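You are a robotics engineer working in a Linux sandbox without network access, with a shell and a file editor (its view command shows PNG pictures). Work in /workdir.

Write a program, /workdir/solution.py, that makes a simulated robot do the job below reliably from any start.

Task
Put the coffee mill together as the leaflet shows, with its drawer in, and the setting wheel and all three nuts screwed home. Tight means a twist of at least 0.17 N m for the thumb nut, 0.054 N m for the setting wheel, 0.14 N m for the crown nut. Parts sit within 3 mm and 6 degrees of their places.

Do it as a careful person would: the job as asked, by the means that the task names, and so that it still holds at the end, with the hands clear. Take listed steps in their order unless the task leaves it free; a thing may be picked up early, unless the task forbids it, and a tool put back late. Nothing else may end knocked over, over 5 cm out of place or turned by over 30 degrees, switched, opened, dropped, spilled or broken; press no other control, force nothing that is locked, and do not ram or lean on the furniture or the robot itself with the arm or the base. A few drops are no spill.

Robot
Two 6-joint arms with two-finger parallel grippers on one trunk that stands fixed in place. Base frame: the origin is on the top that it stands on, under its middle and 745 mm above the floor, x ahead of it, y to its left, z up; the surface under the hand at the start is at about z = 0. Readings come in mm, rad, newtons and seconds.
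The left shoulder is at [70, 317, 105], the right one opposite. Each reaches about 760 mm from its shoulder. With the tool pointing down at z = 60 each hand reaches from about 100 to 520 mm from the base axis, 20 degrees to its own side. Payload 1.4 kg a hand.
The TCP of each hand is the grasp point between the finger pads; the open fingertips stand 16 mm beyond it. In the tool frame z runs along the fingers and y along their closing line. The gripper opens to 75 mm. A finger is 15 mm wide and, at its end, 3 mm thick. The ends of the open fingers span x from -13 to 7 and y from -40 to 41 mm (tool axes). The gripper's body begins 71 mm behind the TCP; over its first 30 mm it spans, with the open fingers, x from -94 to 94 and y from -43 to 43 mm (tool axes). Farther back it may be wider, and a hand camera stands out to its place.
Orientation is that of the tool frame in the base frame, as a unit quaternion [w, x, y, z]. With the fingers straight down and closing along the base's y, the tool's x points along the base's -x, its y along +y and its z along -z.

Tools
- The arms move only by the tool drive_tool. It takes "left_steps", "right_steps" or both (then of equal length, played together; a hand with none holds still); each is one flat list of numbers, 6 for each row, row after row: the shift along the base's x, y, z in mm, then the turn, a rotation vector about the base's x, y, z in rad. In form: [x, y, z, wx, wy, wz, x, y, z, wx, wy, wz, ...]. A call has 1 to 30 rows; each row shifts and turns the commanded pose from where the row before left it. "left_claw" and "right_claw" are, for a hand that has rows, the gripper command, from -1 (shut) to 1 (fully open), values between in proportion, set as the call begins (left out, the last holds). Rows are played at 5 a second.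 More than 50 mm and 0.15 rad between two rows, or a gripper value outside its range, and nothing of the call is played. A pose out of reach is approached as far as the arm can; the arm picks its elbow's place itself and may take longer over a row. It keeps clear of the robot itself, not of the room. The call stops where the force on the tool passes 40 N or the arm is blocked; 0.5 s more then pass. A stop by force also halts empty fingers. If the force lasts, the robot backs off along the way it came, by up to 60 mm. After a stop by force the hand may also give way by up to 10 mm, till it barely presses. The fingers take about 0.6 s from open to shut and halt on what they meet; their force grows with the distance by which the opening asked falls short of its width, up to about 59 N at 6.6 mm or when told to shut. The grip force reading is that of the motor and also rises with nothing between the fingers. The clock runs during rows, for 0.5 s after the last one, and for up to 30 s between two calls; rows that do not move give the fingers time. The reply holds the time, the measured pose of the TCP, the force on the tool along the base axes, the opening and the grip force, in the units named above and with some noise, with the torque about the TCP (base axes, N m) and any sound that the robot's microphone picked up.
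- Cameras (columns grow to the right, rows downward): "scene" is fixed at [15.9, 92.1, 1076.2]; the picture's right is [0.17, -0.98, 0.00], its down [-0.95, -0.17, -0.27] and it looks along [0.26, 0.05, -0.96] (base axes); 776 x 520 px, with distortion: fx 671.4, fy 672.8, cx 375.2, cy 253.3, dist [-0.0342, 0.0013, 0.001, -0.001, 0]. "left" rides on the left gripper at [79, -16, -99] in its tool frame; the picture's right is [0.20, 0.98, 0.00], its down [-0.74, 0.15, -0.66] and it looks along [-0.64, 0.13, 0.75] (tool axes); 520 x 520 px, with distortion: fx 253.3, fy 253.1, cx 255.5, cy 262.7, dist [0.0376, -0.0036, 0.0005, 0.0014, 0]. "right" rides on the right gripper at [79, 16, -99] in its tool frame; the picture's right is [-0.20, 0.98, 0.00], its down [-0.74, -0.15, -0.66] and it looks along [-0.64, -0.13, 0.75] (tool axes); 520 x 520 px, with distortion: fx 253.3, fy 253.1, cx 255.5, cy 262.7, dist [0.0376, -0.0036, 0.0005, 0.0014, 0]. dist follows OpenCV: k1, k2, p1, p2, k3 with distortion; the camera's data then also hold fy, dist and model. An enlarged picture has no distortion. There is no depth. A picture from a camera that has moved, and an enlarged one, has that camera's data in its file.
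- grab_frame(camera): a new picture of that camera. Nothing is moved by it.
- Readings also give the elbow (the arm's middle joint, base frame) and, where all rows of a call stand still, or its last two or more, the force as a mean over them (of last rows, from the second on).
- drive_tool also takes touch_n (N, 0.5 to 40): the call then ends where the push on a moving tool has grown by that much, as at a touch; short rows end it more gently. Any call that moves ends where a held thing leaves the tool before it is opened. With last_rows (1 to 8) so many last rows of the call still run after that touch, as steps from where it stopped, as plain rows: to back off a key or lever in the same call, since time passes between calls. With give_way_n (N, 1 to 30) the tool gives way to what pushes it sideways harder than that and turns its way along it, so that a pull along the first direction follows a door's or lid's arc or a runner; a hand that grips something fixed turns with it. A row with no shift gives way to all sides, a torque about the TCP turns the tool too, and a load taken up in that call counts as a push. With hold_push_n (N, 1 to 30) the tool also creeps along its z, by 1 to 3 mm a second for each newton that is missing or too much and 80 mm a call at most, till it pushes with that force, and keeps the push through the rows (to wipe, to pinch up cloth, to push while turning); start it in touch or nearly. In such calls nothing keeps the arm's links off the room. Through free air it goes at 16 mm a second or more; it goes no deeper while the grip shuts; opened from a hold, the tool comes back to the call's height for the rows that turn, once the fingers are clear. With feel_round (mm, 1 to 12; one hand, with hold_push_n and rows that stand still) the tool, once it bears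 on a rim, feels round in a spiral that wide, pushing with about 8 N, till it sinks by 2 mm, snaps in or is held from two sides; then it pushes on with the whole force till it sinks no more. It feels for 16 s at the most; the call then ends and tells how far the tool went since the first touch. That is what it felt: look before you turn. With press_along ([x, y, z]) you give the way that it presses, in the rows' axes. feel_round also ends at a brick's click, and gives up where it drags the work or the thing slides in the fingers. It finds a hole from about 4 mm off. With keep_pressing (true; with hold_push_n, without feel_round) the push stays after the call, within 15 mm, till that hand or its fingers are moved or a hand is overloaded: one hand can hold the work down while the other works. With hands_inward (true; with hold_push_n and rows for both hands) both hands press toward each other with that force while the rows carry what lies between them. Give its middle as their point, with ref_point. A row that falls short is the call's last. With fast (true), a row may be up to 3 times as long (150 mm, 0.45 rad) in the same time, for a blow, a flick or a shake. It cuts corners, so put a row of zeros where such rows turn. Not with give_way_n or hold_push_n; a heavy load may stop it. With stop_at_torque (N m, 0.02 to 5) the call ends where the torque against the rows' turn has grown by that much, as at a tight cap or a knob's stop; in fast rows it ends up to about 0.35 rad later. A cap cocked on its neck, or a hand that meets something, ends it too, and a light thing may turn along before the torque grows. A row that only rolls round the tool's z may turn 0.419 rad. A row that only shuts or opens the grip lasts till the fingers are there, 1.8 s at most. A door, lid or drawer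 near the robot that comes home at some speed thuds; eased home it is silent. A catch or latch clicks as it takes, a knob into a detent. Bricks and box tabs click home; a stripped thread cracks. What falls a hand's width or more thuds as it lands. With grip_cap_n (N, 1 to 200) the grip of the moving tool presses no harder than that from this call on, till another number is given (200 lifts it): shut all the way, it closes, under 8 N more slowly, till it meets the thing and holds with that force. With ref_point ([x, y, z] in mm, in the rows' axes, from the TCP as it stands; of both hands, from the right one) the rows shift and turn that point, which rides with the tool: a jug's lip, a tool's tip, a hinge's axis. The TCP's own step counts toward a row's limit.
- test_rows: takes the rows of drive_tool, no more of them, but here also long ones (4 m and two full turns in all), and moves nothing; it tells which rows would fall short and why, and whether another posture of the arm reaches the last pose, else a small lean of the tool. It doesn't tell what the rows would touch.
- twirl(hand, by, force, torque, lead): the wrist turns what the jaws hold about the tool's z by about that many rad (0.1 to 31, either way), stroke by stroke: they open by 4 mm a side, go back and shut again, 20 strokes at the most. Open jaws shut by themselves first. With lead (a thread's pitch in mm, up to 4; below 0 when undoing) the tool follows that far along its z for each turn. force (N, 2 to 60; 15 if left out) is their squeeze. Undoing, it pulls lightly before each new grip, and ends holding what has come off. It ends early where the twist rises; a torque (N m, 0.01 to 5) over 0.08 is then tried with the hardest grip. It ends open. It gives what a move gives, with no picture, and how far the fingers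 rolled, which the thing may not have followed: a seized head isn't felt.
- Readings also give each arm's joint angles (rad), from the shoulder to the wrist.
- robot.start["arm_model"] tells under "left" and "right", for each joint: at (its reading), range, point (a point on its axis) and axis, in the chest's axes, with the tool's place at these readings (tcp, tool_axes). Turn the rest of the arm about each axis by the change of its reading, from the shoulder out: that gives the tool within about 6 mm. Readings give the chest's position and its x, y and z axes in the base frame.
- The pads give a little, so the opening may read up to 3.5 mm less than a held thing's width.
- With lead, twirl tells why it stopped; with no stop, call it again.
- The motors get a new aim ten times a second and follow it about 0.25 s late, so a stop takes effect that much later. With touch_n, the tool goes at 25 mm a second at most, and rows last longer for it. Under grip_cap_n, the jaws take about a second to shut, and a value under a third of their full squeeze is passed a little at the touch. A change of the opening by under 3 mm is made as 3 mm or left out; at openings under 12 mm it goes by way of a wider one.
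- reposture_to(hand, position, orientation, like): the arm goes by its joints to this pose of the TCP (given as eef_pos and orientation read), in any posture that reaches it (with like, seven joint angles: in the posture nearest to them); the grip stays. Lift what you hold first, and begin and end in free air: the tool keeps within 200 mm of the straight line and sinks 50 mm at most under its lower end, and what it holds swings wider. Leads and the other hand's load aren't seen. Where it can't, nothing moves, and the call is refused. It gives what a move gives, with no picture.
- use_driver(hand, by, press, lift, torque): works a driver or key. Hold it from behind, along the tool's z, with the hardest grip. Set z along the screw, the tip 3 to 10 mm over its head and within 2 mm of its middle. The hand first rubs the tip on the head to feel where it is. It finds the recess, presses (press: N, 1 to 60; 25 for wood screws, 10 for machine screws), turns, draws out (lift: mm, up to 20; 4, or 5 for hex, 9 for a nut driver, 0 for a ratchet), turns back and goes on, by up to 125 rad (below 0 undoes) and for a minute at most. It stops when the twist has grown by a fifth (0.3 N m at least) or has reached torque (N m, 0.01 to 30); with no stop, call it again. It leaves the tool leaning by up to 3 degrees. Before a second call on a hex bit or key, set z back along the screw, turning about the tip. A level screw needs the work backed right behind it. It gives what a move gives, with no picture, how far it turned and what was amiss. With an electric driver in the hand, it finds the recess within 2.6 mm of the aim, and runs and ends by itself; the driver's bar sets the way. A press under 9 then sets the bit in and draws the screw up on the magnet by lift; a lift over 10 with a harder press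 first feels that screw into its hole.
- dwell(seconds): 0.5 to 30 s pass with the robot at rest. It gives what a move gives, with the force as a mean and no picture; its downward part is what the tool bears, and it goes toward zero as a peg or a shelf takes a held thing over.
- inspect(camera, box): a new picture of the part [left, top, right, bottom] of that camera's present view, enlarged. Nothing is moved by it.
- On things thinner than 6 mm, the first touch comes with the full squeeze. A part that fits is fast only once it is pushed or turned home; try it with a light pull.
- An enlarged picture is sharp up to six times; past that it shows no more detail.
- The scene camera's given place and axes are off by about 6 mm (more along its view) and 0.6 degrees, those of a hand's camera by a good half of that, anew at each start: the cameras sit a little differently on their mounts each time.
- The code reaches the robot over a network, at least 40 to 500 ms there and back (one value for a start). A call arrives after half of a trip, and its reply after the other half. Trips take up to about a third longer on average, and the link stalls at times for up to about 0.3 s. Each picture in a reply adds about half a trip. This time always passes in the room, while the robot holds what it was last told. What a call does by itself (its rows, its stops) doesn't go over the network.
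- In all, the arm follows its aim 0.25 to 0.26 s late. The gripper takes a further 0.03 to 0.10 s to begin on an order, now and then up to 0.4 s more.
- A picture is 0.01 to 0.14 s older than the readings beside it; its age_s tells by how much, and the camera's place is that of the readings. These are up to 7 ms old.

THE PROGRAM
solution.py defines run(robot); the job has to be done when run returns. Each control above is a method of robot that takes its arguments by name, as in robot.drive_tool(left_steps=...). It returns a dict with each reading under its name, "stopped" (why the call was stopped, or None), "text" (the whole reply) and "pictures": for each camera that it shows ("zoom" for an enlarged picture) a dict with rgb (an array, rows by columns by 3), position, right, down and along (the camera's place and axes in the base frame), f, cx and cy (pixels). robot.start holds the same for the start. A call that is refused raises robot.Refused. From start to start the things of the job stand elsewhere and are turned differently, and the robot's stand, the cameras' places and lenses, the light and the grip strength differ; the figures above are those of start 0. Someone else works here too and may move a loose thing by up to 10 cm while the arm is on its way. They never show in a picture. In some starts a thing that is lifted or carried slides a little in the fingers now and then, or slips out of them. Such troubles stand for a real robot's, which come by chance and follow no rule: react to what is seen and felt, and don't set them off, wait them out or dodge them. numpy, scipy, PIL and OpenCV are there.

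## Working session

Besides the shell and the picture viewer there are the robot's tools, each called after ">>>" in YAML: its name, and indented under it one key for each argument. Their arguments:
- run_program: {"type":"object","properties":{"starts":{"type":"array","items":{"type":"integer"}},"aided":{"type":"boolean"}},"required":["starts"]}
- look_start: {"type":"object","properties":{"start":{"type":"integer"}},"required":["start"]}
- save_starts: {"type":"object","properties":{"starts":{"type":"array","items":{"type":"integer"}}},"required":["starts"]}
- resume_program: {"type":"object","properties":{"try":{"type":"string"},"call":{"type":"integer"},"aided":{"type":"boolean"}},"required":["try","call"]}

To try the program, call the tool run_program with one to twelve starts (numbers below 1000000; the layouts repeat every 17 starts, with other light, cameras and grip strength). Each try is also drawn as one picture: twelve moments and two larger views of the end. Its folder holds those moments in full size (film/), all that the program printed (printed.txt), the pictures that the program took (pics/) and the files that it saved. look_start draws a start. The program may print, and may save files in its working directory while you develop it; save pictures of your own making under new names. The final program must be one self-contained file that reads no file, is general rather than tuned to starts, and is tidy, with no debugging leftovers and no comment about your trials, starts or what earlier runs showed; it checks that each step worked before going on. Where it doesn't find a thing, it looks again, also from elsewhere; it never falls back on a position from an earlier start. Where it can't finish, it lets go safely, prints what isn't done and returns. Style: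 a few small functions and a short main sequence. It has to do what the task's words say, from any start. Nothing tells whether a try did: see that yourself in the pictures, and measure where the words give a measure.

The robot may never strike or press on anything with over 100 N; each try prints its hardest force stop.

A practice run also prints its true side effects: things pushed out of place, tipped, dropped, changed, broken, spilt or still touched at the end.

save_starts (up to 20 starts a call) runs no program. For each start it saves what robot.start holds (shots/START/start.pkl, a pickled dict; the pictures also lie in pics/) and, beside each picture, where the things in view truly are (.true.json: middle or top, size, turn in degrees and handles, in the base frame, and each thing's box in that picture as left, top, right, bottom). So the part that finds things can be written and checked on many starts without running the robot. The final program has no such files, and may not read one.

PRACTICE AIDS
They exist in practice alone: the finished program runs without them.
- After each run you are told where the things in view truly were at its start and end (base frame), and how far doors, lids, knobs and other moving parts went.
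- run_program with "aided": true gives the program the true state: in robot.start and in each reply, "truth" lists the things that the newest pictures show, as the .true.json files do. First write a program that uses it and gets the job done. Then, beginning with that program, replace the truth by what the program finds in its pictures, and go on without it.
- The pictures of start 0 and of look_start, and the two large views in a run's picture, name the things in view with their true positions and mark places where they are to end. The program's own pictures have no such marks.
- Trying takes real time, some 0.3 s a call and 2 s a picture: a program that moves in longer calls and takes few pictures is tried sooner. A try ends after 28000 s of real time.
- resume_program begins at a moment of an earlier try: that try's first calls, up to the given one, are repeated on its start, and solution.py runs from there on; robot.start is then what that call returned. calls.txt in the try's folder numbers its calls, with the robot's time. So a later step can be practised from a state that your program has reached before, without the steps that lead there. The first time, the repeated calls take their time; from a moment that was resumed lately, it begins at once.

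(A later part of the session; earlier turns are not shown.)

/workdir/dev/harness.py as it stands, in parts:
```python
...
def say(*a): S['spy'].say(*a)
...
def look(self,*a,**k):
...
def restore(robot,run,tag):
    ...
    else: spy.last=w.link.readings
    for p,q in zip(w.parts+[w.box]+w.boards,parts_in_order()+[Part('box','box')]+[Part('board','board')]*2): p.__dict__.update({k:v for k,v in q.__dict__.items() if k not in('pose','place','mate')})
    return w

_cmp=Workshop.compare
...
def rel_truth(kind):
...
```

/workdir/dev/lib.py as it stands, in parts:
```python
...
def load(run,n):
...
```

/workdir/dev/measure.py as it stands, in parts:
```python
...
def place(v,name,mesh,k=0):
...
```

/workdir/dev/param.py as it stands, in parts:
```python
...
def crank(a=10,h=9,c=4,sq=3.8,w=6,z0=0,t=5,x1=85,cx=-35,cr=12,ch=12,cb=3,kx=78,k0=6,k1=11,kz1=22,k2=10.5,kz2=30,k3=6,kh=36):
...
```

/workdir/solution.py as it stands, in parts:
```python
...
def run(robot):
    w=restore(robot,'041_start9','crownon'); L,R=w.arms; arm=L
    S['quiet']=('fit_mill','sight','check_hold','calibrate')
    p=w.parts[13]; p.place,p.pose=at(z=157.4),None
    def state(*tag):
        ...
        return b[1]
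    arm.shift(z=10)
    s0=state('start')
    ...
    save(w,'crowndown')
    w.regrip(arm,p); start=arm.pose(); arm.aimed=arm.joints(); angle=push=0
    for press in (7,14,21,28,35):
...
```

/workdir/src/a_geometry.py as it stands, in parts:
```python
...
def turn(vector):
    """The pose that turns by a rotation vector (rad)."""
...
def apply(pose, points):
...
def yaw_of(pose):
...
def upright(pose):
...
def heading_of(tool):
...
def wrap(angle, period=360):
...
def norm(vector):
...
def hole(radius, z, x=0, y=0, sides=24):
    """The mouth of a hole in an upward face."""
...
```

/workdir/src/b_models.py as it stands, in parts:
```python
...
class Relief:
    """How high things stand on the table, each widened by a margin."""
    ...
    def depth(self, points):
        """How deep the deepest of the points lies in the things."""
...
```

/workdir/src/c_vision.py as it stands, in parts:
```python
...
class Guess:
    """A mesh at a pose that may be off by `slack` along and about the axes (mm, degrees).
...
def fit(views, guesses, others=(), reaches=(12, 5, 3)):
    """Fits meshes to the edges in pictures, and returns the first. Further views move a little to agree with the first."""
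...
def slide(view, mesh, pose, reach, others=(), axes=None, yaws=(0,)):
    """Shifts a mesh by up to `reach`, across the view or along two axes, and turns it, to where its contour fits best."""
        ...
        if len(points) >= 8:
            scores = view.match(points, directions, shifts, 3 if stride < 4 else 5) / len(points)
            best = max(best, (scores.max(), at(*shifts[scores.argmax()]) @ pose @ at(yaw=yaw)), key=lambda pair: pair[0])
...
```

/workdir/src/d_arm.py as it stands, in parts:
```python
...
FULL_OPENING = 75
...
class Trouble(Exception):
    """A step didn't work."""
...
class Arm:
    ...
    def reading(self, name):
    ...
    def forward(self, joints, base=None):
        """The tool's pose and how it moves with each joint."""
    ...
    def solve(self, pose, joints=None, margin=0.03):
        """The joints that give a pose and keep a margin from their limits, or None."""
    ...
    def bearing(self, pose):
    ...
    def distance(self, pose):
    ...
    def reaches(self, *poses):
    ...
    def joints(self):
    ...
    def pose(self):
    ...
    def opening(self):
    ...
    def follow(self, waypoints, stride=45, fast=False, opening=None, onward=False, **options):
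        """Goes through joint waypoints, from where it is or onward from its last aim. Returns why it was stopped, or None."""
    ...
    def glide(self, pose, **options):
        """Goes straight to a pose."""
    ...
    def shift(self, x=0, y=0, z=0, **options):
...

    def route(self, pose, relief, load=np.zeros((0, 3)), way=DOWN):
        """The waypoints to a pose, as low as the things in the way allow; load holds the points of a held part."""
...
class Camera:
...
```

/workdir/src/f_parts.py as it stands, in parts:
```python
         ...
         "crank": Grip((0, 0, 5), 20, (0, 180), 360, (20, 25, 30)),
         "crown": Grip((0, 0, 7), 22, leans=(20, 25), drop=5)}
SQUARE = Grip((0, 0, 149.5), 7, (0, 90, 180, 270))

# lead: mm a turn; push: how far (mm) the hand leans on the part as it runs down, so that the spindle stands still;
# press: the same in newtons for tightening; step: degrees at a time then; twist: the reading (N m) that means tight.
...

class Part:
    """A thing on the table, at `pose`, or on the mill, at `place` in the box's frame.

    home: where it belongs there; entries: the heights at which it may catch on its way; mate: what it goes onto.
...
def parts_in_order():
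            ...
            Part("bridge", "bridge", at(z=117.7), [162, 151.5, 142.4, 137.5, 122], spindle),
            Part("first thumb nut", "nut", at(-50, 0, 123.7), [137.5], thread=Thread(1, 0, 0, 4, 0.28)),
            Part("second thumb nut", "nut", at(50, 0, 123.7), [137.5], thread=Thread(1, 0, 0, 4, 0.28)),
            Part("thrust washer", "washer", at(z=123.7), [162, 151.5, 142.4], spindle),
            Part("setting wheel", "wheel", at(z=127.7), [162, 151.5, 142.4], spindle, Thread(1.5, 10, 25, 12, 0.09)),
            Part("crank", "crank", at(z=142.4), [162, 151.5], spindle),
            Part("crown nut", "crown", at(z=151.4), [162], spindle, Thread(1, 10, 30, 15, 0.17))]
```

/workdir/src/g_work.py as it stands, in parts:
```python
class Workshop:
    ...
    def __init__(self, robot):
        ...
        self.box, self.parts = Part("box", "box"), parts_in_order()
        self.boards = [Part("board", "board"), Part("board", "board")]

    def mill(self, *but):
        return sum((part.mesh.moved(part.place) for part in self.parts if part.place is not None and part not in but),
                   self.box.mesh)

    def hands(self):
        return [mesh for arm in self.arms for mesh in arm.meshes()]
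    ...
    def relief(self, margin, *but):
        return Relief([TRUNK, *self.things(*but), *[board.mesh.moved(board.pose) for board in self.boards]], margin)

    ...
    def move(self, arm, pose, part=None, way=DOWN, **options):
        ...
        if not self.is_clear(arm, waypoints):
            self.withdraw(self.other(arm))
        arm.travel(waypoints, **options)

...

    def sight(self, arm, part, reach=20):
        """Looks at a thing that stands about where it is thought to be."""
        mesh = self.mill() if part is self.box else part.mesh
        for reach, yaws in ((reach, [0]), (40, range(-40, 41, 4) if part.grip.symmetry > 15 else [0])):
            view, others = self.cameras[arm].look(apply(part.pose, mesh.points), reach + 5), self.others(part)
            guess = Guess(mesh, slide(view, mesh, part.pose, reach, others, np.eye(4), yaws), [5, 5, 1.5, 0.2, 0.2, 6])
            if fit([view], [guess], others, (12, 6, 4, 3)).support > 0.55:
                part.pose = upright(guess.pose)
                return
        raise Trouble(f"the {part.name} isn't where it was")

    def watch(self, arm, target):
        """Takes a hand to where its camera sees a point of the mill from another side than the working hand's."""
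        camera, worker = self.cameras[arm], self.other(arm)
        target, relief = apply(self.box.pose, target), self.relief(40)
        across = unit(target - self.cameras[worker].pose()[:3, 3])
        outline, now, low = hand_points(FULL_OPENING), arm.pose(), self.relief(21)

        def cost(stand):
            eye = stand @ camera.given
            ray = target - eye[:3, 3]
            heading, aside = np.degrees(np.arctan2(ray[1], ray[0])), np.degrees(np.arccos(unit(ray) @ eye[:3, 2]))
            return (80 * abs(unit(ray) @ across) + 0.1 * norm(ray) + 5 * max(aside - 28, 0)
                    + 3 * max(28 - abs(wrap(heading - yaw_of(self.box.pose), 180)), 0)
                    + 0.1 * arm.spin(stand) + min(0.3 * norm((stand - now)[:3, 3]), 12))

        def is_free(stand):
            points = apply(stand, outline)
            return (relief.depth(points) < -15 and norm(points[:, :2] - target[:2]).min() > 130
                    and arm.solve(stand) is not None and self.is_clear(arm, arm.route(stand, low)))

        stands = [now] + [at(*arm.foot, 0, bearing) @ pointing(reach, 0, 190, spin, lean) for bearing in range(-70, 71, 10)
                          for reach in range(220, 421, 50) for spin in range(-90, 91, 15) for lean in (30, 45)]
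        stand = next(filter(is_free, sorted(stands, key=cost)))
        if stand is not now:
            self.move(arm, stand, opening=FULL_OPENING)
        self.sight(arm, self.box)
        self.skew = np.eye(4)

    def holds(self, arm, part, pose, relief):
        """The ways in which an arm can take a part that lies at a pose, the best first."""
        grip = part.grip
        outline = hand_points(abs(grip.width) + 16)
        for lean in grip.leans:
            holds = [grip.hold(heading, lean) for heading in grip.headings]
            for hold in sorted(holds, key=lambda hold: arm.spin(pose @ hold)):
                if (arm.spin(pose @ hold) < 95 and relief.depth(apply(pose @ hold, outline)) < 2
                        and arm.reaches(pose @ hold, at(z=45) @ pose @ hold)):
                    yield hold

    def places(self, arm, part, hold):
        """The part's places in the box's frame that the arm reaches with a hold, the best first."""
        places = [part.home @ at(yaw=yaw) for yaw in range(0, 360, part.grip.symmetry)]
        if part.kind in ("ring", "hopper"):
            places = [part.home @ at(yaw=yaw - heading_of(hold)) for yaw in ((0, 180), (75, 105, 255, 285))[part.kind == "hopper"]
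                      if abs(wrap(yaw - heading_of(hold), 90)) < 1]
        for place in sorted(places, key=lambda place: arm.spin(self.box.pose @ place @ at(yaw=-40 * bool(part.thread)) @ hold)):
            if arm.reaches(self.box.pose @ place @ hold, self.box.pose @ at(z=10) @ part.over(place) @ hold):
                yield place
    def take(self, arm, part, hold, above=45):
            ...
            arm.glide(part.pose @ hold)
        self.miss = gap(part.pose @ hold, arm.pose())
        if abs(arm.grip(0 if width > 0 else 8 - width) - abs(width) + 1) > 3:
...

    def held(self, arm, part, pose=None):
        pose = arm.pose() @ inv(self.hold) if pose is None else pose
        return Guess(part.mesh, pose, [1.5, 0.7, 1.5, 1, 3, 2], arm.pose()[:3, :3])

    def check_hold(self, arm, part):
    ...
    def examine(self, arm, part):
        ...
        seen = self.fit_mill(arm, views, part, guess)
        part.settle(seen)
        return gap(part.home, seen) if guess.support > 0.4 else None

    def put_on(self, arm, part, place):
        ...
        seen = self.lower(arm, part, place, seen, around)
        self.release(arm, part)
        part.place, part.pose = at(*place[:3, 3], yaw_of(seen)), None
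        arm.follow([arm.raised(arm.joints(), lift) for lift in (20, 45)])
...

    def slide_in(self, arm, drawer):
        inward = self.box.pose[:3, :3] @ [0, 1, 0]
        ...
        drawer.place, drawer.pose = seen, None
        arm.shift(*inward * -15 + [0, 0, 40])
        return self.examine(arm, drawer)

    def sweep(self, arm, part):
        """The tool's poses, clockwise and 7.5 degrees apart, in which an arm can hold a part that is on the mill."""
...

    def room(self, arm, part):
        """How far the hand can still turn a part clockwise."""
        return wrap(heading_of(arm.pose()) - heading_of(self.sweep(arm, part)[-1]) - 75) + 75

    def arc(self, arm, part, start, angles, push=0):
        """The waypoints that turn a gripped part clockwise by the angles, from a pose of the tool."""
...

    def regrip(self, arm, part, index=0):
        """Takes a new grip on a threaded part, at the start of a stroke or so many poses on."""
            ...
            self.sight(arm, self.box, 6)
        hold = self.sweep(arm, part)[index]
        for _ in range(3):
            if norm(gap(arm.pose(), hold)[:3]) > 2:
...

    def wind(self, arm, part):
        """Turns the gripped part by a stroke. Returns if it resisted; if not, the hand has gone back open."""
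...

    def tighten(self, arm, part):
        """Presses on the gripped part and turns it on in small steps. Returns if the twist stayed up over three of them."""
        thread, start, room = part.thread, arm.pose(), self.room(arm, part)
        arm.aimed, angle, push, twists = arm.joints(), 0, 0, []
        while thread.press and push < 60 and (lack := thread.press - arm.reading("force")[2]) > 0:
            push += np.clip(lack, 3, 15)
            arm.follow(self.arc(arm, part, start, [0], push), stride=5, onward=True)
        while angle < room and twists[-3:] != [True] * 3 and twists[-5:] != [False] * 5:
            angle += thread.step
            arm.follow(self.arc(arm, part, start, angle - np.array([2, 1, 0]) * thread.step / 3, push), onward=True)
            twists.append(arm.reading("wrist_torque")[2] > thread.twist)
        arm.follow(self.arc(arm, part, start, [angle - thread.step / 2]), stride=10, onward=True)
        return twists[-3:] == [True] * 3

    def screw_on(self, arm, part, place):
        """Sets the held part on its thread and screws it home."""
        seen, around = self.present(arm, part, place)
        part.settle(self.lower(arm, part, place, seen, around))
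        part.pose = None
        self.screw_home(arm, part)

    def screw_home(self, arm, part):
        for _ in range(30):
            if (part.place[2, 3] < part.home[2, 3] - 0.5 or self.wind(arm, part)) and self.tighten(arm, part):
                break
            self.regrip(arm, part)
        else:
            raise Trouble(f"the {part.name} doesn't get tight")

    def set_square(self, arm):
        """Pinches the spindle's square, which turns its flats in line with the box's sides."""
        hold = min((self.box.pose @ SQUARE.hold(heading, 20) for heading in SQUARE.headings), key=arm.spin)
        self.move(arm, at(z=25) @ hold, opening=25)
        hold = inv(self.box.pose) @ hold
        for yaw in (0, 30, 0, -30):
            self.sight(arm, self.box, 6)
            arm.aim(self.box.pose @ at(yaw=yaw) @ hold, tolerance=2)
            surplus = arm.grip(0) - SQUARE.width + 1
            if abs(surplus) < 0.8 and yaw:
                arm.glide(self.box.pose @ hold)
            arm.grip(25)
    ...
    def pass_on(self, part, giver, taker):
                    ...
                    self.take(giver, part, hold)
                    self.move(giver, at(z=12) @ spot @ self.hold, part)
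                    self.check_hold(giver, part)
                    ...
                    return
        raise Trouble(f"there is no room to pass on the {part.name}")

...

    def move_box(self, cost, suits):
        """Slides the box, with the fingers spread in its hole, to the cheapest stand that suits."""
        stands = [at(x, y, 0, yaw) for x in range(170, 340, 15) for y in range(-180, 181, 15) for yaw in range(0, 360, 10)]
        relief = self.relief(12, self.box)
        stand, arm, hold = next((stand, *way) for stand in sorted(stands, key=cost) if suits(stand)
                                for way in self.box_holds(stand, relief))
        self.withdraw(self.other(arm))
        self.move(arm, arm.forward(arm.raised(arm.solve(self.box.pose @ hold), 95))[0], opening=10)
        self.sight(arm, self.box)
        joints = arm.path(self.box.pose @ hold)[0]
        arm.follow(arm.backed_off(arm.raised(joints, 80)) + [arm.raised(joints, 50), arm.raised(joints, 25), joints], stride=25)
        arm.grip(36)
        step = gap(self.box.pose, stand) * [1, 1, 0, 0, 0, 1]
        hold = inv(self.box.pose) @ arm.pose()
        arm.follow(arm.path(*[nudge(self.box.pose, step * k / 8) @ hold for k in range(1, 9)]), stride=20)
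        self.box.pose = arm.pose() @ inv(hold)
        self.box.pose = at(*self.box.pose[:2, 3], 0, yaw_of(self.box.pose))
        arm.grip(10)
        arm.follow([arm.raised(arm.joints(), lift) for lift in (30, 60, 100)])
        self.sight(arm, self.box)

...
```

View /workdir/v/a.png

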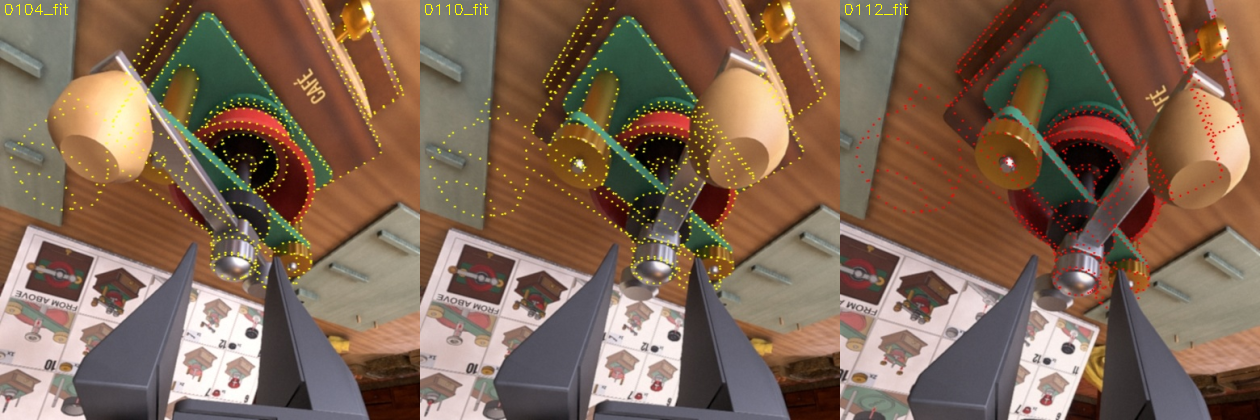

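```bash
cd /workdir && python - <<'EOF'
s=open('src/g_work.py').read()
a=s.index('    def sight(self'); b=s.index('    def watch(self')
s=s[:a]+'''    def sight(self, arm, part, reach=20):
        """Looks at a thing that stands about where it is thought to be."""
        for reach, yaws in ((reach, [0]), (40, range(-40, 41, 4) if part.grip.symmetry > 15 else [0])):
            view = self.cameras[arm].look(apply(part.pose, self.mesh_of(part).points), reach + 5)
            if part is self.box and self.crank.place is not None:
                self.follow_crank(view)
            mesh, others = self.mesh_of(part), self.others(part)
            guess = Guess(mesh, slide(view, mesh, part.pose, reach, others, np.eye(4), yaws), [5, 5, 1.5, 0.2, 0.2, 6])
            if fit([view], [guess], others, (12, 6, 4, 3)).support > 0.5:
                part.pose = upright(guess.pose)
                return
        raise Trouble(f"the {part.name} isn't where it was")

    def follow_crank(self, view):
        """Finds how the crank is turned on the mill."""
        mesh, others = self.crank.mesh, self.others(self.crank)
        for yaws in ([0], range(0, 360, 4)):
            start = slide(view, mesh, self.box.pose @ self.crank.place, 3, others, np.eye(4), yaws)
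            guess = fit([view], [Guess(mesh, start, [1.5, 1.5, 1, 0.5, 0.5, 5])], others, (12, 6, 4, 3))
            if guess.support > 0.55:
                self.crank.place = at(*self.crank.place[:3, 3], yaw_of(inv(self.box.pose) @ guess.pose))
                return True
        return False

'''+s[b:]
s=s.replace('''    def hands(self):''','''    def mesh_of(self, part):
        return self.mill() if part is self.box else part.mesh

    def hands(self):''')
s=s.replace('''        self.boards = [Part''','''        self.crank = self.parts[-2]
        self.boards = [Part''')
open('src/g_work.py','w').write(s)
s=open('src/c_vision.py').read()
s=s.replace("3 if stride < 4 else 5) / len(points)","3 if stride < 4 else 5) / np.sqrt(len(points))")
open('src/c_vision.py','w').write(s)
s=open('dev/harness.py').read()
s=s.replace("if k not in('pose','place','mate')})\n","if k not in('pose','place','mate')})\n    w.crank=w.parts[-2]\n")
open('dev/harness.py','w').write(s)
s=open('solution.py').read()
s=s.replace("'041_start9','crownon'","'042_start9','crowndown'").replace("p.place,p.pose=at(z=157.4),None","pass")
s=s.replace("'calibrate')","'calibrate','follow_crank')")
a=s.index("    arm.shift(z=10)"); b=s.index("    w.regrip(arm,p); start")
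s=s[:a]+s[b:]
s+='''    say('crank',yaw_of(w.crank.place),rel_truth('crank')); w.release(arm,p); w.sight(arm,w.box,6); say('crank',yaw_of(w.crank.place),rel_truth('crank'))
'''
open('solution.py','w').write(s)
EOF
```

```text
(no output)
```

>>> resume_program:
  try: "042_start9"
  call: 1055
  aided: true

```text
start 9: the program ran to its end; ended at 1917 s after 38 calls; force stops 0; side effects: none; picture: runs/043_start9/film.png
truly, at the start (base frame, mm): mill box middle [298.0, 214.0, 69.0], turned -80.0 degrees; grounds drawer middle [275.0, 508.0, 29.0], turned -87.0 degrees; burr seat middle [288.0, 375.0, 21.0], turned 3.0 degrees; burr ring middle [417.0, 449.0, 18.0], turned -87.0 degrees; burr spindle middle [426.0, 374.0, 64.0], turned -87.0 degrees; bean hopper middle [424.0, -169.0, 24.0], turned -89.0 degrees; brass pillar middle [417.0, 551.0, 33.0], turned -87.0 degrees; brass pillar middle [419.0, 506.0, 33.0], turned -87.0 degrees; bearing bridge middle [392.0, -79.0, 19.0], turned 1.0 degrees; thrust washer middle [257.0, -81.0, 18.0], turned -89.0 degrees; mill crank middle [330.0, -17.0, 34.0], turned 1.0 degrees; thumb nut middle [243.0, -142.0, 14.0], turned -89.0 degrees; thumb nut middle [244.0, -197.0, 14.0], turned -89.0 degrees; setting wheel middle [308.0, -136.0, 13.0], turned -89.0 degrees; crown nut middle [309.0, -196.0, 17.0], turned -89.0 degrees; crank board middle [343.0, -105.0, 8.0], turned -89.0 degrees
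truly, at the end (base frame, mm): mill box middle [204.0, 137.0, 69.0], turned -105.0 degrees; grounds drawer middle [190.0, 141.0, 31.0], turned -105.0 degrees; burr seat middle [212.0, 134.0, 66.0], turned -105.0 degrees; burr ring middle [212.0, 134.0, 77.0], turned 168.0 degrees; burr spindle middle [212.0, 135.0, 111.0], turned -173.0 degrees; bean hopper middle [212.0, 134.0, 97.0], turned -105.0 degrees; brass pillar middle [226.0, 183.0, 92.0], turned -167.0 degrees; brass pillar middle [199.0, 87.0, 92.0], turned -173.0 degrees; bearing bridge middle [212.0, 135.0, 120.0], turned -105.0 degrees; thrust washer middle [212.0, 135.0, 125.0], turned -78.0 degrees; mill crank middle [208.0, 154.0, 161.0], turned 100.0 degrees; thumb nut middle [225.0, 183.0, 129.0], turned -40.0 degrees; thumb nut middle [199.0, 87.0, 129.0], turned -42.0 degrees; setting wheel middle [212.0, 135.0, 133.0], turned -34.0 degrees; crown nut middle [212.0, 135.0, 160.0], turned 152.0 degrees; crank board middle [346.0, -104.0, 8.0], turned -90.0 degrees
```

```bash
cd /workdir && cut -c1-200 runs/043_start9/out.txt;  cut -c1-150 runs/043_start9/fits.txt
```

```text
[8 t=1882] press 7 9 crown 6.0 spindle 14.0 diff -8.0 [152.0, 169.0] wheel 139.0 F [ 1.  -0.4  5.6] T [0.15 0.1  0.02] w 19.4 z 171.2 -105.0
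[10 t=1884] press 7 9 crown -7.0 spindle 1.0 diff -8.0 [152.0, 169.0] wheel 139.0 F [ 0.3 -0.2  7.6] T [0.22 0.16 0.07] w 19.4 z 171.2 -105.0
[14 t=1888] press 14 18 crown -19.0 spindle -8.0 diff -11.0 [152.0, 169.0] wheel 139.0 F [-2.5 -0.4 12.2] T [0.33 0.12 0.07] w 19.4 z 170.5 -105.0
[16 t=1890] press 14 18 crown -32.0 spindle -21.0 diff -11.0 [152.0, 169.0] wheel 139.0 F [-2.   0.1 13.1] T [0.3  0.04 0.06] w 19.4 z 170.4 -105.0
[21 t=1896] press 21 33 crown -43.0 spindle -28.0 diff -15.0 [152.0, 169.0] wheel 139.0 F [-5.6  4.2 19.2] T [ 0.15 -0.05  0.16] w 19.4 z 167.6 -105.0
[23 t=1898] press 21 33 crown -56.0 spindle -41.0 diff -15.0 [152.0, 169.0] wheel 139.0 F [-4.9  4.1 17.8] T [0.08 0.02 0.1 ] w 19.4 z 167.5 -105.0
[27 t=1903] press 28 45 crown -68.0 spindle -50.0 diff -18.0 [152.0, 169.0] wheel 139.0 F [-6.6  6.5 26. ] T [-0.09  0.09  0.15] w 19.4 z 164.9 -105.0
[29 t=1906] press 28 45 crown -80.0 spindle -55.0 diff -25.0 [152.0, 169.0] wheel 139.0 F [-5.2  7.8 24.7] T [-0.27  0.16  0.12] w 19.4 z 165.4 -105.0
[32 t=1909] press 35 55 crown -90.0 spindle -58.0 diff -32.0 [152.0, 169.0] wheel 139.0 F [-6.2 11.5 33.2] T [-0.25  0.64  0.29] w 19.5 z 163.7 -105.0
[34 t=1911] press 35 55 crown -103.0 spindle -69.0 diff -34.0 [152.0, 169.0] wheel 139.0 F [-4.4  9.8 34. ] T [-0.15  0.65  0.24] w 19.5 z 163.8 -105.0
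[36 t=1914] off crown -103.0 spindle -69.0 diff -34.0 [152.0, 170.0] wheel 139.0 F [-2.1  2.1  0.5] T [-0.25 -0.07 -0.03] w 19.4 z 170.5 -105.0
[36 t=1914] crank -61.045778105031204 [([1.4, 1.7, 144.0], -155.0, 2, [142.0, 181.0])]
[38 t=1916] crank -154.34578196645515 [([0.9, -0.5, 143.0], -155.0, 0, [143.0, 179.0])]
[1]   fit follow_crank [1]  crank 0.27/258 (214.7,139.7,141.0 yaw -105.2 tilt 0.1)[-0.3  0.3  0.1  0.  -0.   0. ]
[1]   fit follow_crank [1]  crank 0.73/275 (214.4,136.8,142.5 yaw -166.9 tilt 0.5)[ 0.3 -2.6  1.6  0.  -0.5 -1.6]
[1]   fit sight [1]  - 0.68/1201 (214.5,137.0,-1.4 yaw -105.9 tilt 0.1)[ 0.6 -0.2  0.1  0.   0.  -0.2]
[3]   fit follow_crank [3]  crank 0.68/360 (215.0,137.2,142.7 yaw -166.9 tilt 0.6)[ 0.  -0.2  1.7 -0.  -0.6  0.2]
[3]   fit sight [3]  - 0.67/1489 (214.9,136.9,-1.2 yaw -105.7 tilt 0.3)[ 0.4 -1.3  0.2 -0.3 -0.   0.2]
[38]   fit follow_crank [38]  crank 0.27/285 (216.5,139.0,141.5 yaw -167.8 tilt 0.1)[ 0.8 -0.3  0.2 -0.  -0.1 -1. ]
[38]   fit follow_crank [38]  crank 0.75/289 (213.4,134.7,142.9 yaw 100.0 tilt 0.4)[-1.6  0.7  1.6  0.2  0.4 -1.3]
[38]   fit sight [38]  - 0.67/1037 (213.6,136.9,-0.3 yaw -105.7 tilt 0.8)[ 0.7  3.2  0.8  0.8 -0.  -0.1]
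```

```bash
cd /workdir
python - <<'EOF'
import cv2,numpy as np
g=[cv2.resize(cv2.imread(f'/workdir/shots/{n}/pics/000_scene.png'),(466,312),interpolation=cv2.INTER_AREA) for n in (1,2,3,4,5,6,7,8,10,11,14,16)]
for im,n in zip(g,(1,2,3,4,5,6,7,8,10,11,14,16)): cv2.putText(im,str(n),(4,20),0,.7,(0,255,255),2)
cv2.imwrite('/workdir/v/a.png',np.vstack([np.hstack(g[i:i+3]) for i in range(0,12,3)]))
EOF
```

```text
(no output)
```

View /workdir/v/a.png

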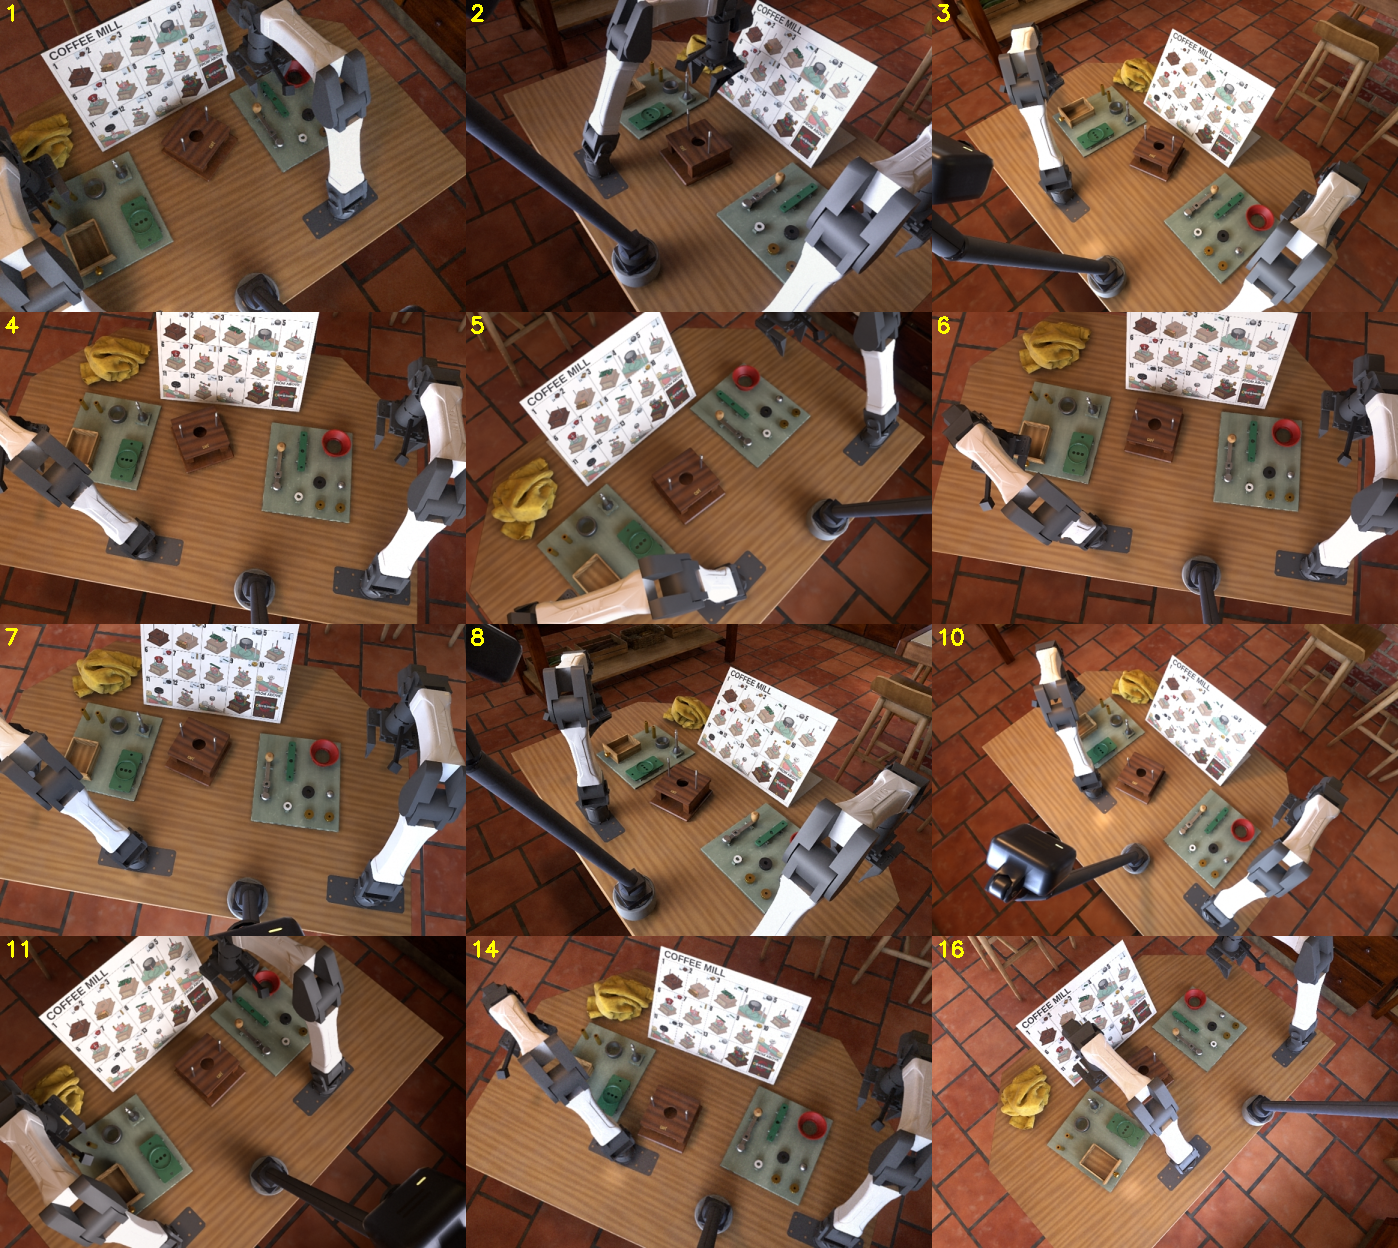

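```bash
cd /workdir && python - <<'EOF'
import json,glob
for n in (0,1,3,10,14,11):
    for f in glob.glob(f'shots/{n}/pics/*.true.json'):
        for t in json.load(open(f))['things']:
            if any(k in t['name'] for k in ('leaf','shirt','board')) and 'scene' in f: print(n,t['name'],t['centre'],t['size'],t['yaw'],t['foot_top_z'])
import pickle
for n in range(17):
    s=pickle.load(open(f'shots/{n}/start.pkl','rb')); p=s['pictures']['scene']; print(n,s['left_eef_pos'],s['right_eef_pos'],p['position'],round(p['f']))
print(s['arm_model']['left']['range'])
EOF
cut -c1-170 runs/022_start13/out.txt | head -30
```

```text
0 crank board [367.0, -138.0, 8.0] [240.0, 270.0, 16.0] -90.0 [0.0, 16.0]
1 crank board [347.0, -353.0, 8.0] [240.0, 270.0, 16.0] -91.0 [0.0, 16.0]
1 burr board [356.0, 209.0, 11.0] [240.0, 270.0, 22.0] -94.0 [0.0, 22.0]
3 crank board [354.0, -116.0, 8.0] [240.0, 270.0, 16.0] -94.0 [0.0, 16.0]
10 burr board [250.0, 473.0, 11.0] [240.0, 270.0, 22.0] -93.0 [0.0, 22.0]
14 burr board [257.0, 471.0, 11.0] [240.0, 270.0, 22.0] -92.0 [0.0, 22.0]
11 crank board [309.0, -339.0, 8.0] [240.0, 270.0, 16.0] -90.0 [0.0, 16.0]
11 burr board [300.0, 233.0, 11.0] [240.0, 270.0, 22.0] -97.0 [0.0, 22.0]
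[51 t=134] left [-0.21 -0.17 -0.22 -1.76 -0.18  0.59] [ 2.19 -1.11 -2.22  0.21 -0.6   0.  ] [ 1.27  2.67  0.2  -0.03 -0.28  0.29]
[51 t=134] right [ 0.75  1.02 -0.98 -2.83  2.23  1.87] [-2.19  1.11 -2.6   0.06 -1.13  0.  ] [-0.44  0.65 -6.24  0.23  0.8  -0.13]
[51 t=134] [1.77 1.75 8.01 1.24 2.51 1.55 2.44 0.86 2.88 3.06 0.72 1.41 1.83 0.99 8.96 0.96 1.71 1.16 1.75 1.44 1.31 2.36 2.06 1.52] ['(370.1,-70.1,0.0 yaw -80.7 tilt 0.0
[51 t=134] saved cal call 51Traceback (most recent call last):
  File "<stdin>", line 5, in <module>
KeyError: 'size'
```

```bash
cd /workdir && python - <<'EOF'
import json,glob,pickle
seen=set()
for n in range(17):
    for f in glob.glob(f'shots/{n}/pics/*.true.json'):
        for t in json.load(open(f))['things']:
            if t['name'] not in seen and 'size' not in t or any(k in t['name'] for k in ('leaf',)): seen.add(t['name']); print(n,t)
for n in range(17):
    s=pickle.load(open(f'shots/{n}/start.pkl','rb')); p=s['pictures']['scene']; print(n,s['left_eef_pos'],s['right_eef_pos'],p['position'],round(p['f']))
print(s['arm_model']['left']['range'])
EOF
tail -5 runs/022_start13/printed.txt
```

```text
11 {'name': 'yellow t-shirt', 'centre': [554.0, 278.0, 32.0], 'corners': [[628.0, 176.0, 3.0], [633.0, 335.0, 1.0], [475.0, 360.0, 12.0], [487.0, 240.0, 65.0]], 'top_z': 105.0, 'own_corners': [[519.0, 274.0, 2.0], [551.0, 261.0, 1.0], [614.0, 193.0, 1.0], [529.0, 376.0, 5.0]], 'lies_open': 0.19, 'neck': [595.0, 301.0, 2.0], 'box': [46, 213, 140, 315]}
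0 [162.2, 541.0, 129.9] [396.3, -296.4, 131.4] [  15.9   92.1 1076.2] 671
1 [395.8, 295.6, 115.0] [397.4, -296.0, 120.8] [  -3.3   91.5 1027.6] 696
2 [397.4, 295.8, 129.7] [396.1, -296.2, 128.7] [-145.8 -403.8  811.8] 660
3 [192.0, 627.4, 112.2] [397.1, -296.4, 120.8] [ -81.2 -269.2  936.6] 552
4 [188.8, 628.1, 112.5] [397.0, -295.9, 120.8] [ -69.6   70.6 1057.4] 658
5 [188.3, 628.5, 113.6] [397.4, -296.0, 120.6] [  51.4  457.2 1046.1] 671
6 [171.6, 537.1, 125.3] [398.6, -296.3, 127.4] [  46.9  121.6 1090.6] 655
7 [196.5, 625.4, 112.6] [397.5, -295.5, 120.9] [ -89.    53.1 1046.3] 656
8 [160.1, 542.0, 131.3] [395.2, -296.2, 127.0] [-153.7 -400.6  807.6] 578
9 [159.6, 542.0, 129.0] [396.8, -295.8, 125.0] [  75.6  377.5 1068.6] 657
10 [187.8, 628.5, 113.3] [397.2, -295.8, 120.7] [ -33.1 -145.3 1088.4] 494
11 [394.2, 295.7, 119.0] [395.6, -296.0, 123.0] [  34.2  116.  1055.2] 646
12 [196.2, 625.1, 120.0] [398.2, -296.3, 120.4] [  46.3  -34.6 1078.2] 535
13 [394.8, 295.2, 121.7] [398.5, -296.2, 127.0] [  -9.6   38.1 1037.2] 696
14 [187.9, 627.7, 113.6] [397.3, -296.4, 120.9] [ -74.1   31.3 1125. ] 660
15 [396.1, 296.3, 120.1] [395.5, -296.0, 123.3] [-105.   487.6 1365.4] 696
16 [397.0, 296.8, 124.7] [398.4, -296.3, 127.3] [  87.3  392.2 1051.8] 511
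[[-2.58309, 3.01942], [-1.53589, 2.05949], [0.0, 0.0], [0.03491, 3.05433], [-1.53589, 1.53589], [0.03491, 3.10669], [-2.05949, 2.05949]]
    + arm.path(*[at(z=z) @ self.box.pose @ hold for z in (50, 25, 0)]), stride=25)
      ~~~~~~~~^^^^^^^^^^^^^^^^^^^^^^^^^^^^^^^^^^^^^^^^^^^^^^^^^^^^^^^^
  File "/workdir/src/d_arm.py", line 132, in path
    raise Trouble(f"the {self.side} hand doesn't reach")
lib.Trouble: the right hand doesn't reach
```

```bash
cd /workdir && cp -r src /tmp/src_ctx6a && python - <<'EOF'
s=open('src/g_work.py').read()
def sub(old,new,count=1):
    global s
    assert old in s,old
    s=s.replace(old,new,count)
def cut(a,b,new):
    global s
    i=s.index(a); j=s.index(b) if b else len(s)
    s=s[:i]+new+s[j:]

sub('''        self.boards = [Part("board", "board"), Part("board", "board")]
''','''        self.boards = [Part("board", "board"), Part("board", "board")]
        self.fixtures = [TRUNK]
        self.holder = self.hold = None
''')
sub("Relief([TRUNK, *self.things(*but)","Relief([*self.fixtures, *self.things(*but)")

# taking and letting go
cut('        self.miss = gap(part.pose @ hold','    def held(self','''        if abs(arm.grip(0 if width > 0 else 8 - width) - abs(width) + 1.5) > 3:
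            raise Trouble(f"the fingers missed the {part.name}")
        carried = inv(arm.pose()) @ part.pose
        self.holder, self.hold = arm, inv(at(0, -apply(carried, part.grip.point)[1]) @ carried)
        arm.shift(z=30)
        self.check_hold(arm, part)

    def release(self, arm, part):
        width = part.grip.width
        arm.grip(min(width + 10, FULL_OPENING) if width > 0 else 22)
        self.holder = None

    def set_down(self, arm, part, spot):
        self.move(arm, at(z=12) @ spot @ self.hold, part)
        self.check_hold(arm, part)
        arm.glide(spot @ self.hold, stride=6)
        part.pose = spot
        self.release(arm, part)
        arm.rise(50)

''')
sub('''    def held(self, arm, part, pose=None):
''','''    def held(self, arm, part, pose=None):
        if abs(arm.opening() - abs(part.grip.width) + 1.5) > 4:
            raise Trouble(f"the {part.name} has slipped")
''')
cut('                    self.move(giver, at(z=12)','        raise Trouble(f"there is no room','''                    return self.set_down(giver, part, spot)
''')
cut('        self.release(arm, part)\n        part.place, part.pose = at(*place','    def slide_in','''        if part.thread:
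            part.settle(seen)
        else:
            self.release(arm, part)
            part.place = at(*place[:3, 3], yaw_of(seen))
            arm.rise(45)
        part.pose = self.holder = None

''')
sub('''        arm.shift(*inward * -15 + [0, 0, 40])
        return self.examine(arm, drawer)
''','''        arm.shift(*inward * -15 + [0, 0, 40])
''')
sub('''        arm.follow([arm.raised(arm.joints(), lift) for lift in (30, 60, 100)])
''','''        arm.rise(100)
''')

cut('    def tighten(self','    def set_square','''    def tighten(self, arm, part):
        """Presses on the gripped part and turns it on in small steps. Returns if the twist came up and stayed."""
        thread, start, room = part.thread, arm.pose(), self.room(arm, part)
        arm.aimed, angle, push, twists = arm.joints(), 0, 0, [0] * thread.steps
        while angle < room and np.mean(twists[-thread.steps:]) < thread.twist:
            while thread.press and push < 70 and (lack := thread.press - arm.reading("force")[2]) > 0:
                push += np.clip(lack, 2, 12)
                if arm.follow(self.arc(arm, part, start, [angle], push), stride=5, onward=True):
                    return False
            angle += thread.step
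            if arm.follow(self.arc(arm, part, start, angle - np.array([2, 1, 0]) * thread.step / 3, push), onward=True):
                return False
            twists.append(min(arm.reading("wrist_torque")[2], 1.5 * thread.twist))
            if angle > 4 * thread.step and np.mean(twists[-3:]) < thread.twist / 2:
                break
        arm.follow(self.arc(arm, part, start, [angle - thread.step / 2]), stride=10, onward=True)
        return np.mean(twists[-thread.steps:]) >= thread.twist

    def screw_home(self, arm, part):
        """Screws a gripped part home stroke by stroke, and lets go."""
        home = part.home[2, 3]
        for stroke in range(40):
            if part.place[2, 3] < home - 0.4 or self.wind(arm, part):
                if self.tighten(arm, part):
                    self.release(arm, part)
                    return arm.rise(30)
                part.place[2, 3] = max(part.place[2, 3], home - 0.2)
            elif stroke % 6 == 5:
                reckoned = part.place[2, 3]
                self.examine(arm, part)
                if part.place[2, 3] < reckoned + 1.5:
                    part.place[2, 3] = reckoned
            self.regrip(arm, part)
        raise Trouble(f"the {part.name} doesn't get tight")

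    def line_up_crank(self, arm, crown):
        """Turns the crank, by the tight crown nut, till its knob is at the box's right."""
        for _ in range(6):
            self.sight(self.other(arm), self.box, 6)
            self.sight(arm, self.box, 6)
            yaw = yaw_of(self.crank.place)
            if abs(yaw) < 2.5:
                return
            self.regrip(arm, crown, 10 - int(np.clip(yaw / 15, -8, 8)))
            arm.follow(self.arc(arm, crown, arm.pose(), np.linspace(0, np.clip(yaw, -110, 110), 8)))
            self.release(arm, crown)
        raise Trouble("the crank isn't in line")

''')
sub('''        hold = self.sweep(arm, part)[index]
''','''        hold = self.sweep(arm, part)[index]
''')
cut('    def sweep(self','    def room(self','''    def grip_at(self, arm, part, spin):
        """The tool's pose on a threaded part on the mill, turned by so much from the way that the arm points."""
        axis = self.box.pose @ part.place
        return at(*axis[:3, 3], arm.bearing(axis)) @ part.grip.hold(spin, 20)

    def sweep(self, arm, part):
        """The least and the most spin with which an arm can grip a threaded part."""
        spins = [spin for spin in np.arange(-75, 76, 7.5) if arm.reaches(self.grip_at(arm, part, spin))]
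        if len(spins) < 6:
            raise Trouble(f"the {arm.side} hand can't turn the {part.name}")
        return spins[0], spins[-1]

''')
cut('    def room(self','    def arc(self','''    def room(self, arm, part):
        """How far the hand can still turn a part clockwise."""
        return wrap(heading_of(arm.pose()) - arm.bearing(self.box.pose @ part.place)) - self.sweep(arm, part)[0]

''')
cut('    def regrip(self','    def wind(self','''    def regrip(self, arm, part, spin=90):
        """Takes a new grip on a threaded part, at the start of a stroke if no spin is given."""
        if arm.opening() < part.grip.width + 5:
            arm.grip(part.grip.width + 16)
        self.sight(arm, self.box, 6)
        spin = np.clip(spin, *self.sweep(arm, part))
        swing = wrap(heading_of(arm.pose()) - heading_of(self.grip_at(arm, part, spin)))
        if abs(swing) > 10:
            arm.follow(self.arc(arm, part, arm.pose(), np.linspace(0, swing, 12)[1:]))
            self.sight(arm, self.box, 6)
        hold = self.grip_at(arm, part, spin)
        for _ in range(3):
            if norm(gap(arm.pose(), hold)[:3]) > 2:
                arm.glide(hold)
        if abs(arm.grip(0) - part.grip.width + 1.5) > 3:
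            raise Trouble(f"the fingers missed the {part.name}")

''')
sub('''            self.regrip(arm, crown, 10 - int(np.clip(yaw / 15, -8, 8)))
            arm.follow(self.arc(arm, crown, arm.pose(), np.linspace(0, np.clip(yaw, -110, 110), 8)))
''','''            yaw = np.clip(yaw, -110, 110)
            self.regrip(arm, crown, yaw / 2)
            arm.follow(self.arc(arm, crown, arm.pose(), np.linspace(0, yaw, 8)))
''')

cut('    def move_box(self','        self.withdraw(self.other(arm))\n        self.move(arm, arm.forward(arm.raised(arm.solve(self.box','''    def move_box(self, cost, suits):
        """Brings the box to a cheap stand that suits, in up to three slides."""
        stands = [at(x, y, 0, yaw) for x in range(170, 340, 15) for y in range(-180, 181, 15) for yaw in range(0, 360, 10)]
        costs, relief = np.array([cost(stand) for stand in stands]), self.relief(12, self.box)
        for _ in range(3):
            now = cost(self.box.pose) if suits(self.box.pose) else np.inf
            ways = np.array([norm(stand[:2, 3] - self.box.pose[:2, 3]) + abs(wrap(yaw_of(stand) - yaw_of(self.box.pose)))
                             for stand in stands])
            better = (stands[k] for k in np.argsort(costs + 0.15 * ways) if costs[k] < now - 40)
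            way = next(((stand, *way) for stand in better if suits(stand) for way in self.box_holds(stand, relief)), None)
            if way is None:
                break
            self.slide_box(*way)

    def slide_box(self, stand, arm, hold):
        """Slides the box with the fingers spread in its hole."""
''')
cut('        def cost(stand):\n            step = gap(self.box.pose, stand)',None,'''        def cost(stand):
            return sum(3 * max(arm.spin(stand @ end) - 55, 0) + 2 * max(abs(arm.distance(stand @ end) - 310) - 90, 0)
                       for end in ends)

        self.move_box(cost, lambda stand: relief.depth(apply(stand, outline)) < -2 and arm.reaches(*[stand @ end for end in ends]))

    def draw_near(self):
        """Stands the box where one arm can work over it with upright fingers, and the other one reaches it."""
        def cost(stand):
            near, far = sorted(self.arms, key=lambda arm: arm.distance(stand))
            slant = wrap(yaw_of(stand) - near.bearing(stand))
            return (4 * max(abs(near.distance(stand) - 255) - 15, 0) + 0.5 * far.distance(stand)
                    + 2 * min(abs(slant + 35), abs(slant - 45), 60)
                    + 2 * max(abs(wrap(yaw_of(stand) - far.bearing(stand), 180)) - 50, 0))

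        self.move_box(cost, lambda stand: norm(stand[:2, 3]) > 235)

    def nearest(self):
        return min(self.arms, key=lambda arm: arm.distance(self.box.pose))

    def park(self):
        for arm in self.arms:
            self.withdraw(arm, 95)

    def attach(self, part):
        """Takes a part from where it is to its place, and checks that it is there."""
        arm = self.nearest()
        if part.kind == "drawer":
            arm = min(self.arms, key=lambda arm: arm.distance(part.pose))
            self.make_way(arm, part)
            self.slide_in(arm, part)
        elif part.place is None:
            if part.kind == "seat":
                self.draw_near()
            if part is self.crank:
                self.set_square(arm)
            arm, place = self.fetch(part)
            self.put_on(arm, part, place)
        else:
            self.move(arm, at(z=25) @ self.grip_at(arm, part, 0), opening=part.grip.width + 16)
            self.watch(self.other(arm), part.place[:3, 3])
            self.regrip(arm, part)
        if part.thread:
            self.screw_home(arm, part)
        miss = self.examine(arm, part)
        if miss is None or norm(miss[:3]) > 2.7 or norm(miss[3:5]) > 0.08:
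            raise Trouble(f"the {part.name} doesn't sit right")
        if part.kind == "crown":
            self.line_up_crank(arm, part)

    def mount(self, part):
        for attempt in range(4):
            try:
                if attempt:
                    self.recover(part)
                return self.attach(part)
            except Trouble as trouble:
                print(f"Trouble with the {part.name}: {trouble}.")
        raise Trouble(f"the {part.name} couldn't be put on")
''')
sub('''        part.settle(seen)
        return gap(part.home, seen) if guess.support > 0.4 else None
''','''        if guess.support > 0.4:
            part.settle(seen)
            return gap(part.home, seen)
''')
open('src/g_work.py','w').write(s)

s=open('src/d_arm.py').read()
sub('''    def route(self''','''    def rise(self, lift):
        self.follow([self.raised(self.joints(), height) for height in np.linspace(0, lift, int(lift / 25) + 2)[1:]])

    def route(self''')
open('src/d_arm.py','w').write(s)
s=open('src/f_parts.py').read()
cut('# lead: mm a turn','\n\nclass Part','''# lead: mm a turn. push: how far (mm) the hand leans on the part as it runs down, which keeps the spindle from turning
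# along; press: the same in newtons for tightening. It is tight when it resists with a twist (N m) over some steps
# (degrees); the spindle or the box then slips.
Thread = namedtuple("Thread", "lead push press twist steps step")
''')
sub("Thread(1, 0, 0, 4, 0.28)","Thread(1, 0, 0, 0.3, 2, 3)",2)
sub("Thread(1.5, 10, 25, 12, 0.09)","Thread(1.5, 10, 24, 0.11, 3, 12)")
sub("Thread(1, 10, 30, 15, 0.17)","Thread(1, 10, 32, 0.19, 4, 10)")
sub('''"crown": Grip((0, 0, 7), 22, leans=(20, 25), drop=5)''','''"crown": Grip((0, 0, 6.5), 21, leans=(20, 25), drop=6)''')
open('src/f_parts.py','w').write(s)
EOF
grep -n "def slide_in" -A16 src/g_work.py; grep -n "def put_on" -A14 src/g_work.py
```

```text
333:    def slide_in(self, arm, drawer):
334-        inward = self.box.pose[:3, :3] @ [0, 1, 0]
335-        self.take(arm, drawer, next(self.holds(arm, drawer, drawer.pose, self.relief(6, drawer))))
336-        self.move(arm, self.box.pose @ drawer.over(drawer.home) @ self.hold, drawer, way=inward)
337-        self.watch(self.other(arm), [0, -90, 40])
338-        self.steer(arm, drawer, drawer.over(drawer.home), block(-66, 66, -85, 0, 0, 62).points, (0, 1, 0))
339-        start = arm.pose()
340-        for depth, sink in ((20, 0), (60, 1), (100, 2), (114, 2)):
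341-            arm.glide(at(*inward * depth) @ at(z=-sink) @ start, stride=12)
342-            seen = self.compare(arm, drawer, self.box.mesh.points)
343-        self.release(arm, drawer)
344-        drawer.place, drawer.pose = seen, None
345-        arm.shift(*inward * -15 + [0, 0, 40])
346-
347-    def grip_at(self, arm, part, spin):
348-        """The tool's pose on a threaded part on the mill, turned by so much from the way that the arm points."""
349-        axis = self.box.pose @ part.place
322:    def put_on(self, arm, part, place):
323-        seen, around = self.present(arm, part, place)
324-        seen = self.lower(arm, part, place, seen, around)
325-        if part.thread:
326-            part.settle(seen)
327-        else:
328-            self.release(arm, part)
329-            part.place = at(*place[:3, 3], yaw_of(seen))
330-            arm.rise(45)
331-        part.pose = self.holder = None
332-
333-    def slide_in(self, arm, drawer):
334-        inward = self.box.pose[:3, :3] @ [0, 1, 0]
335-        self.take(arm, drawer, next(self.holds(arm, drawer, drawer.pose, self.relief(6, drawer))))
336-        self.move(arm, self.box.pose @ drawer.over(drawer.home) @ self.hold, drawer, way=inward)
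```

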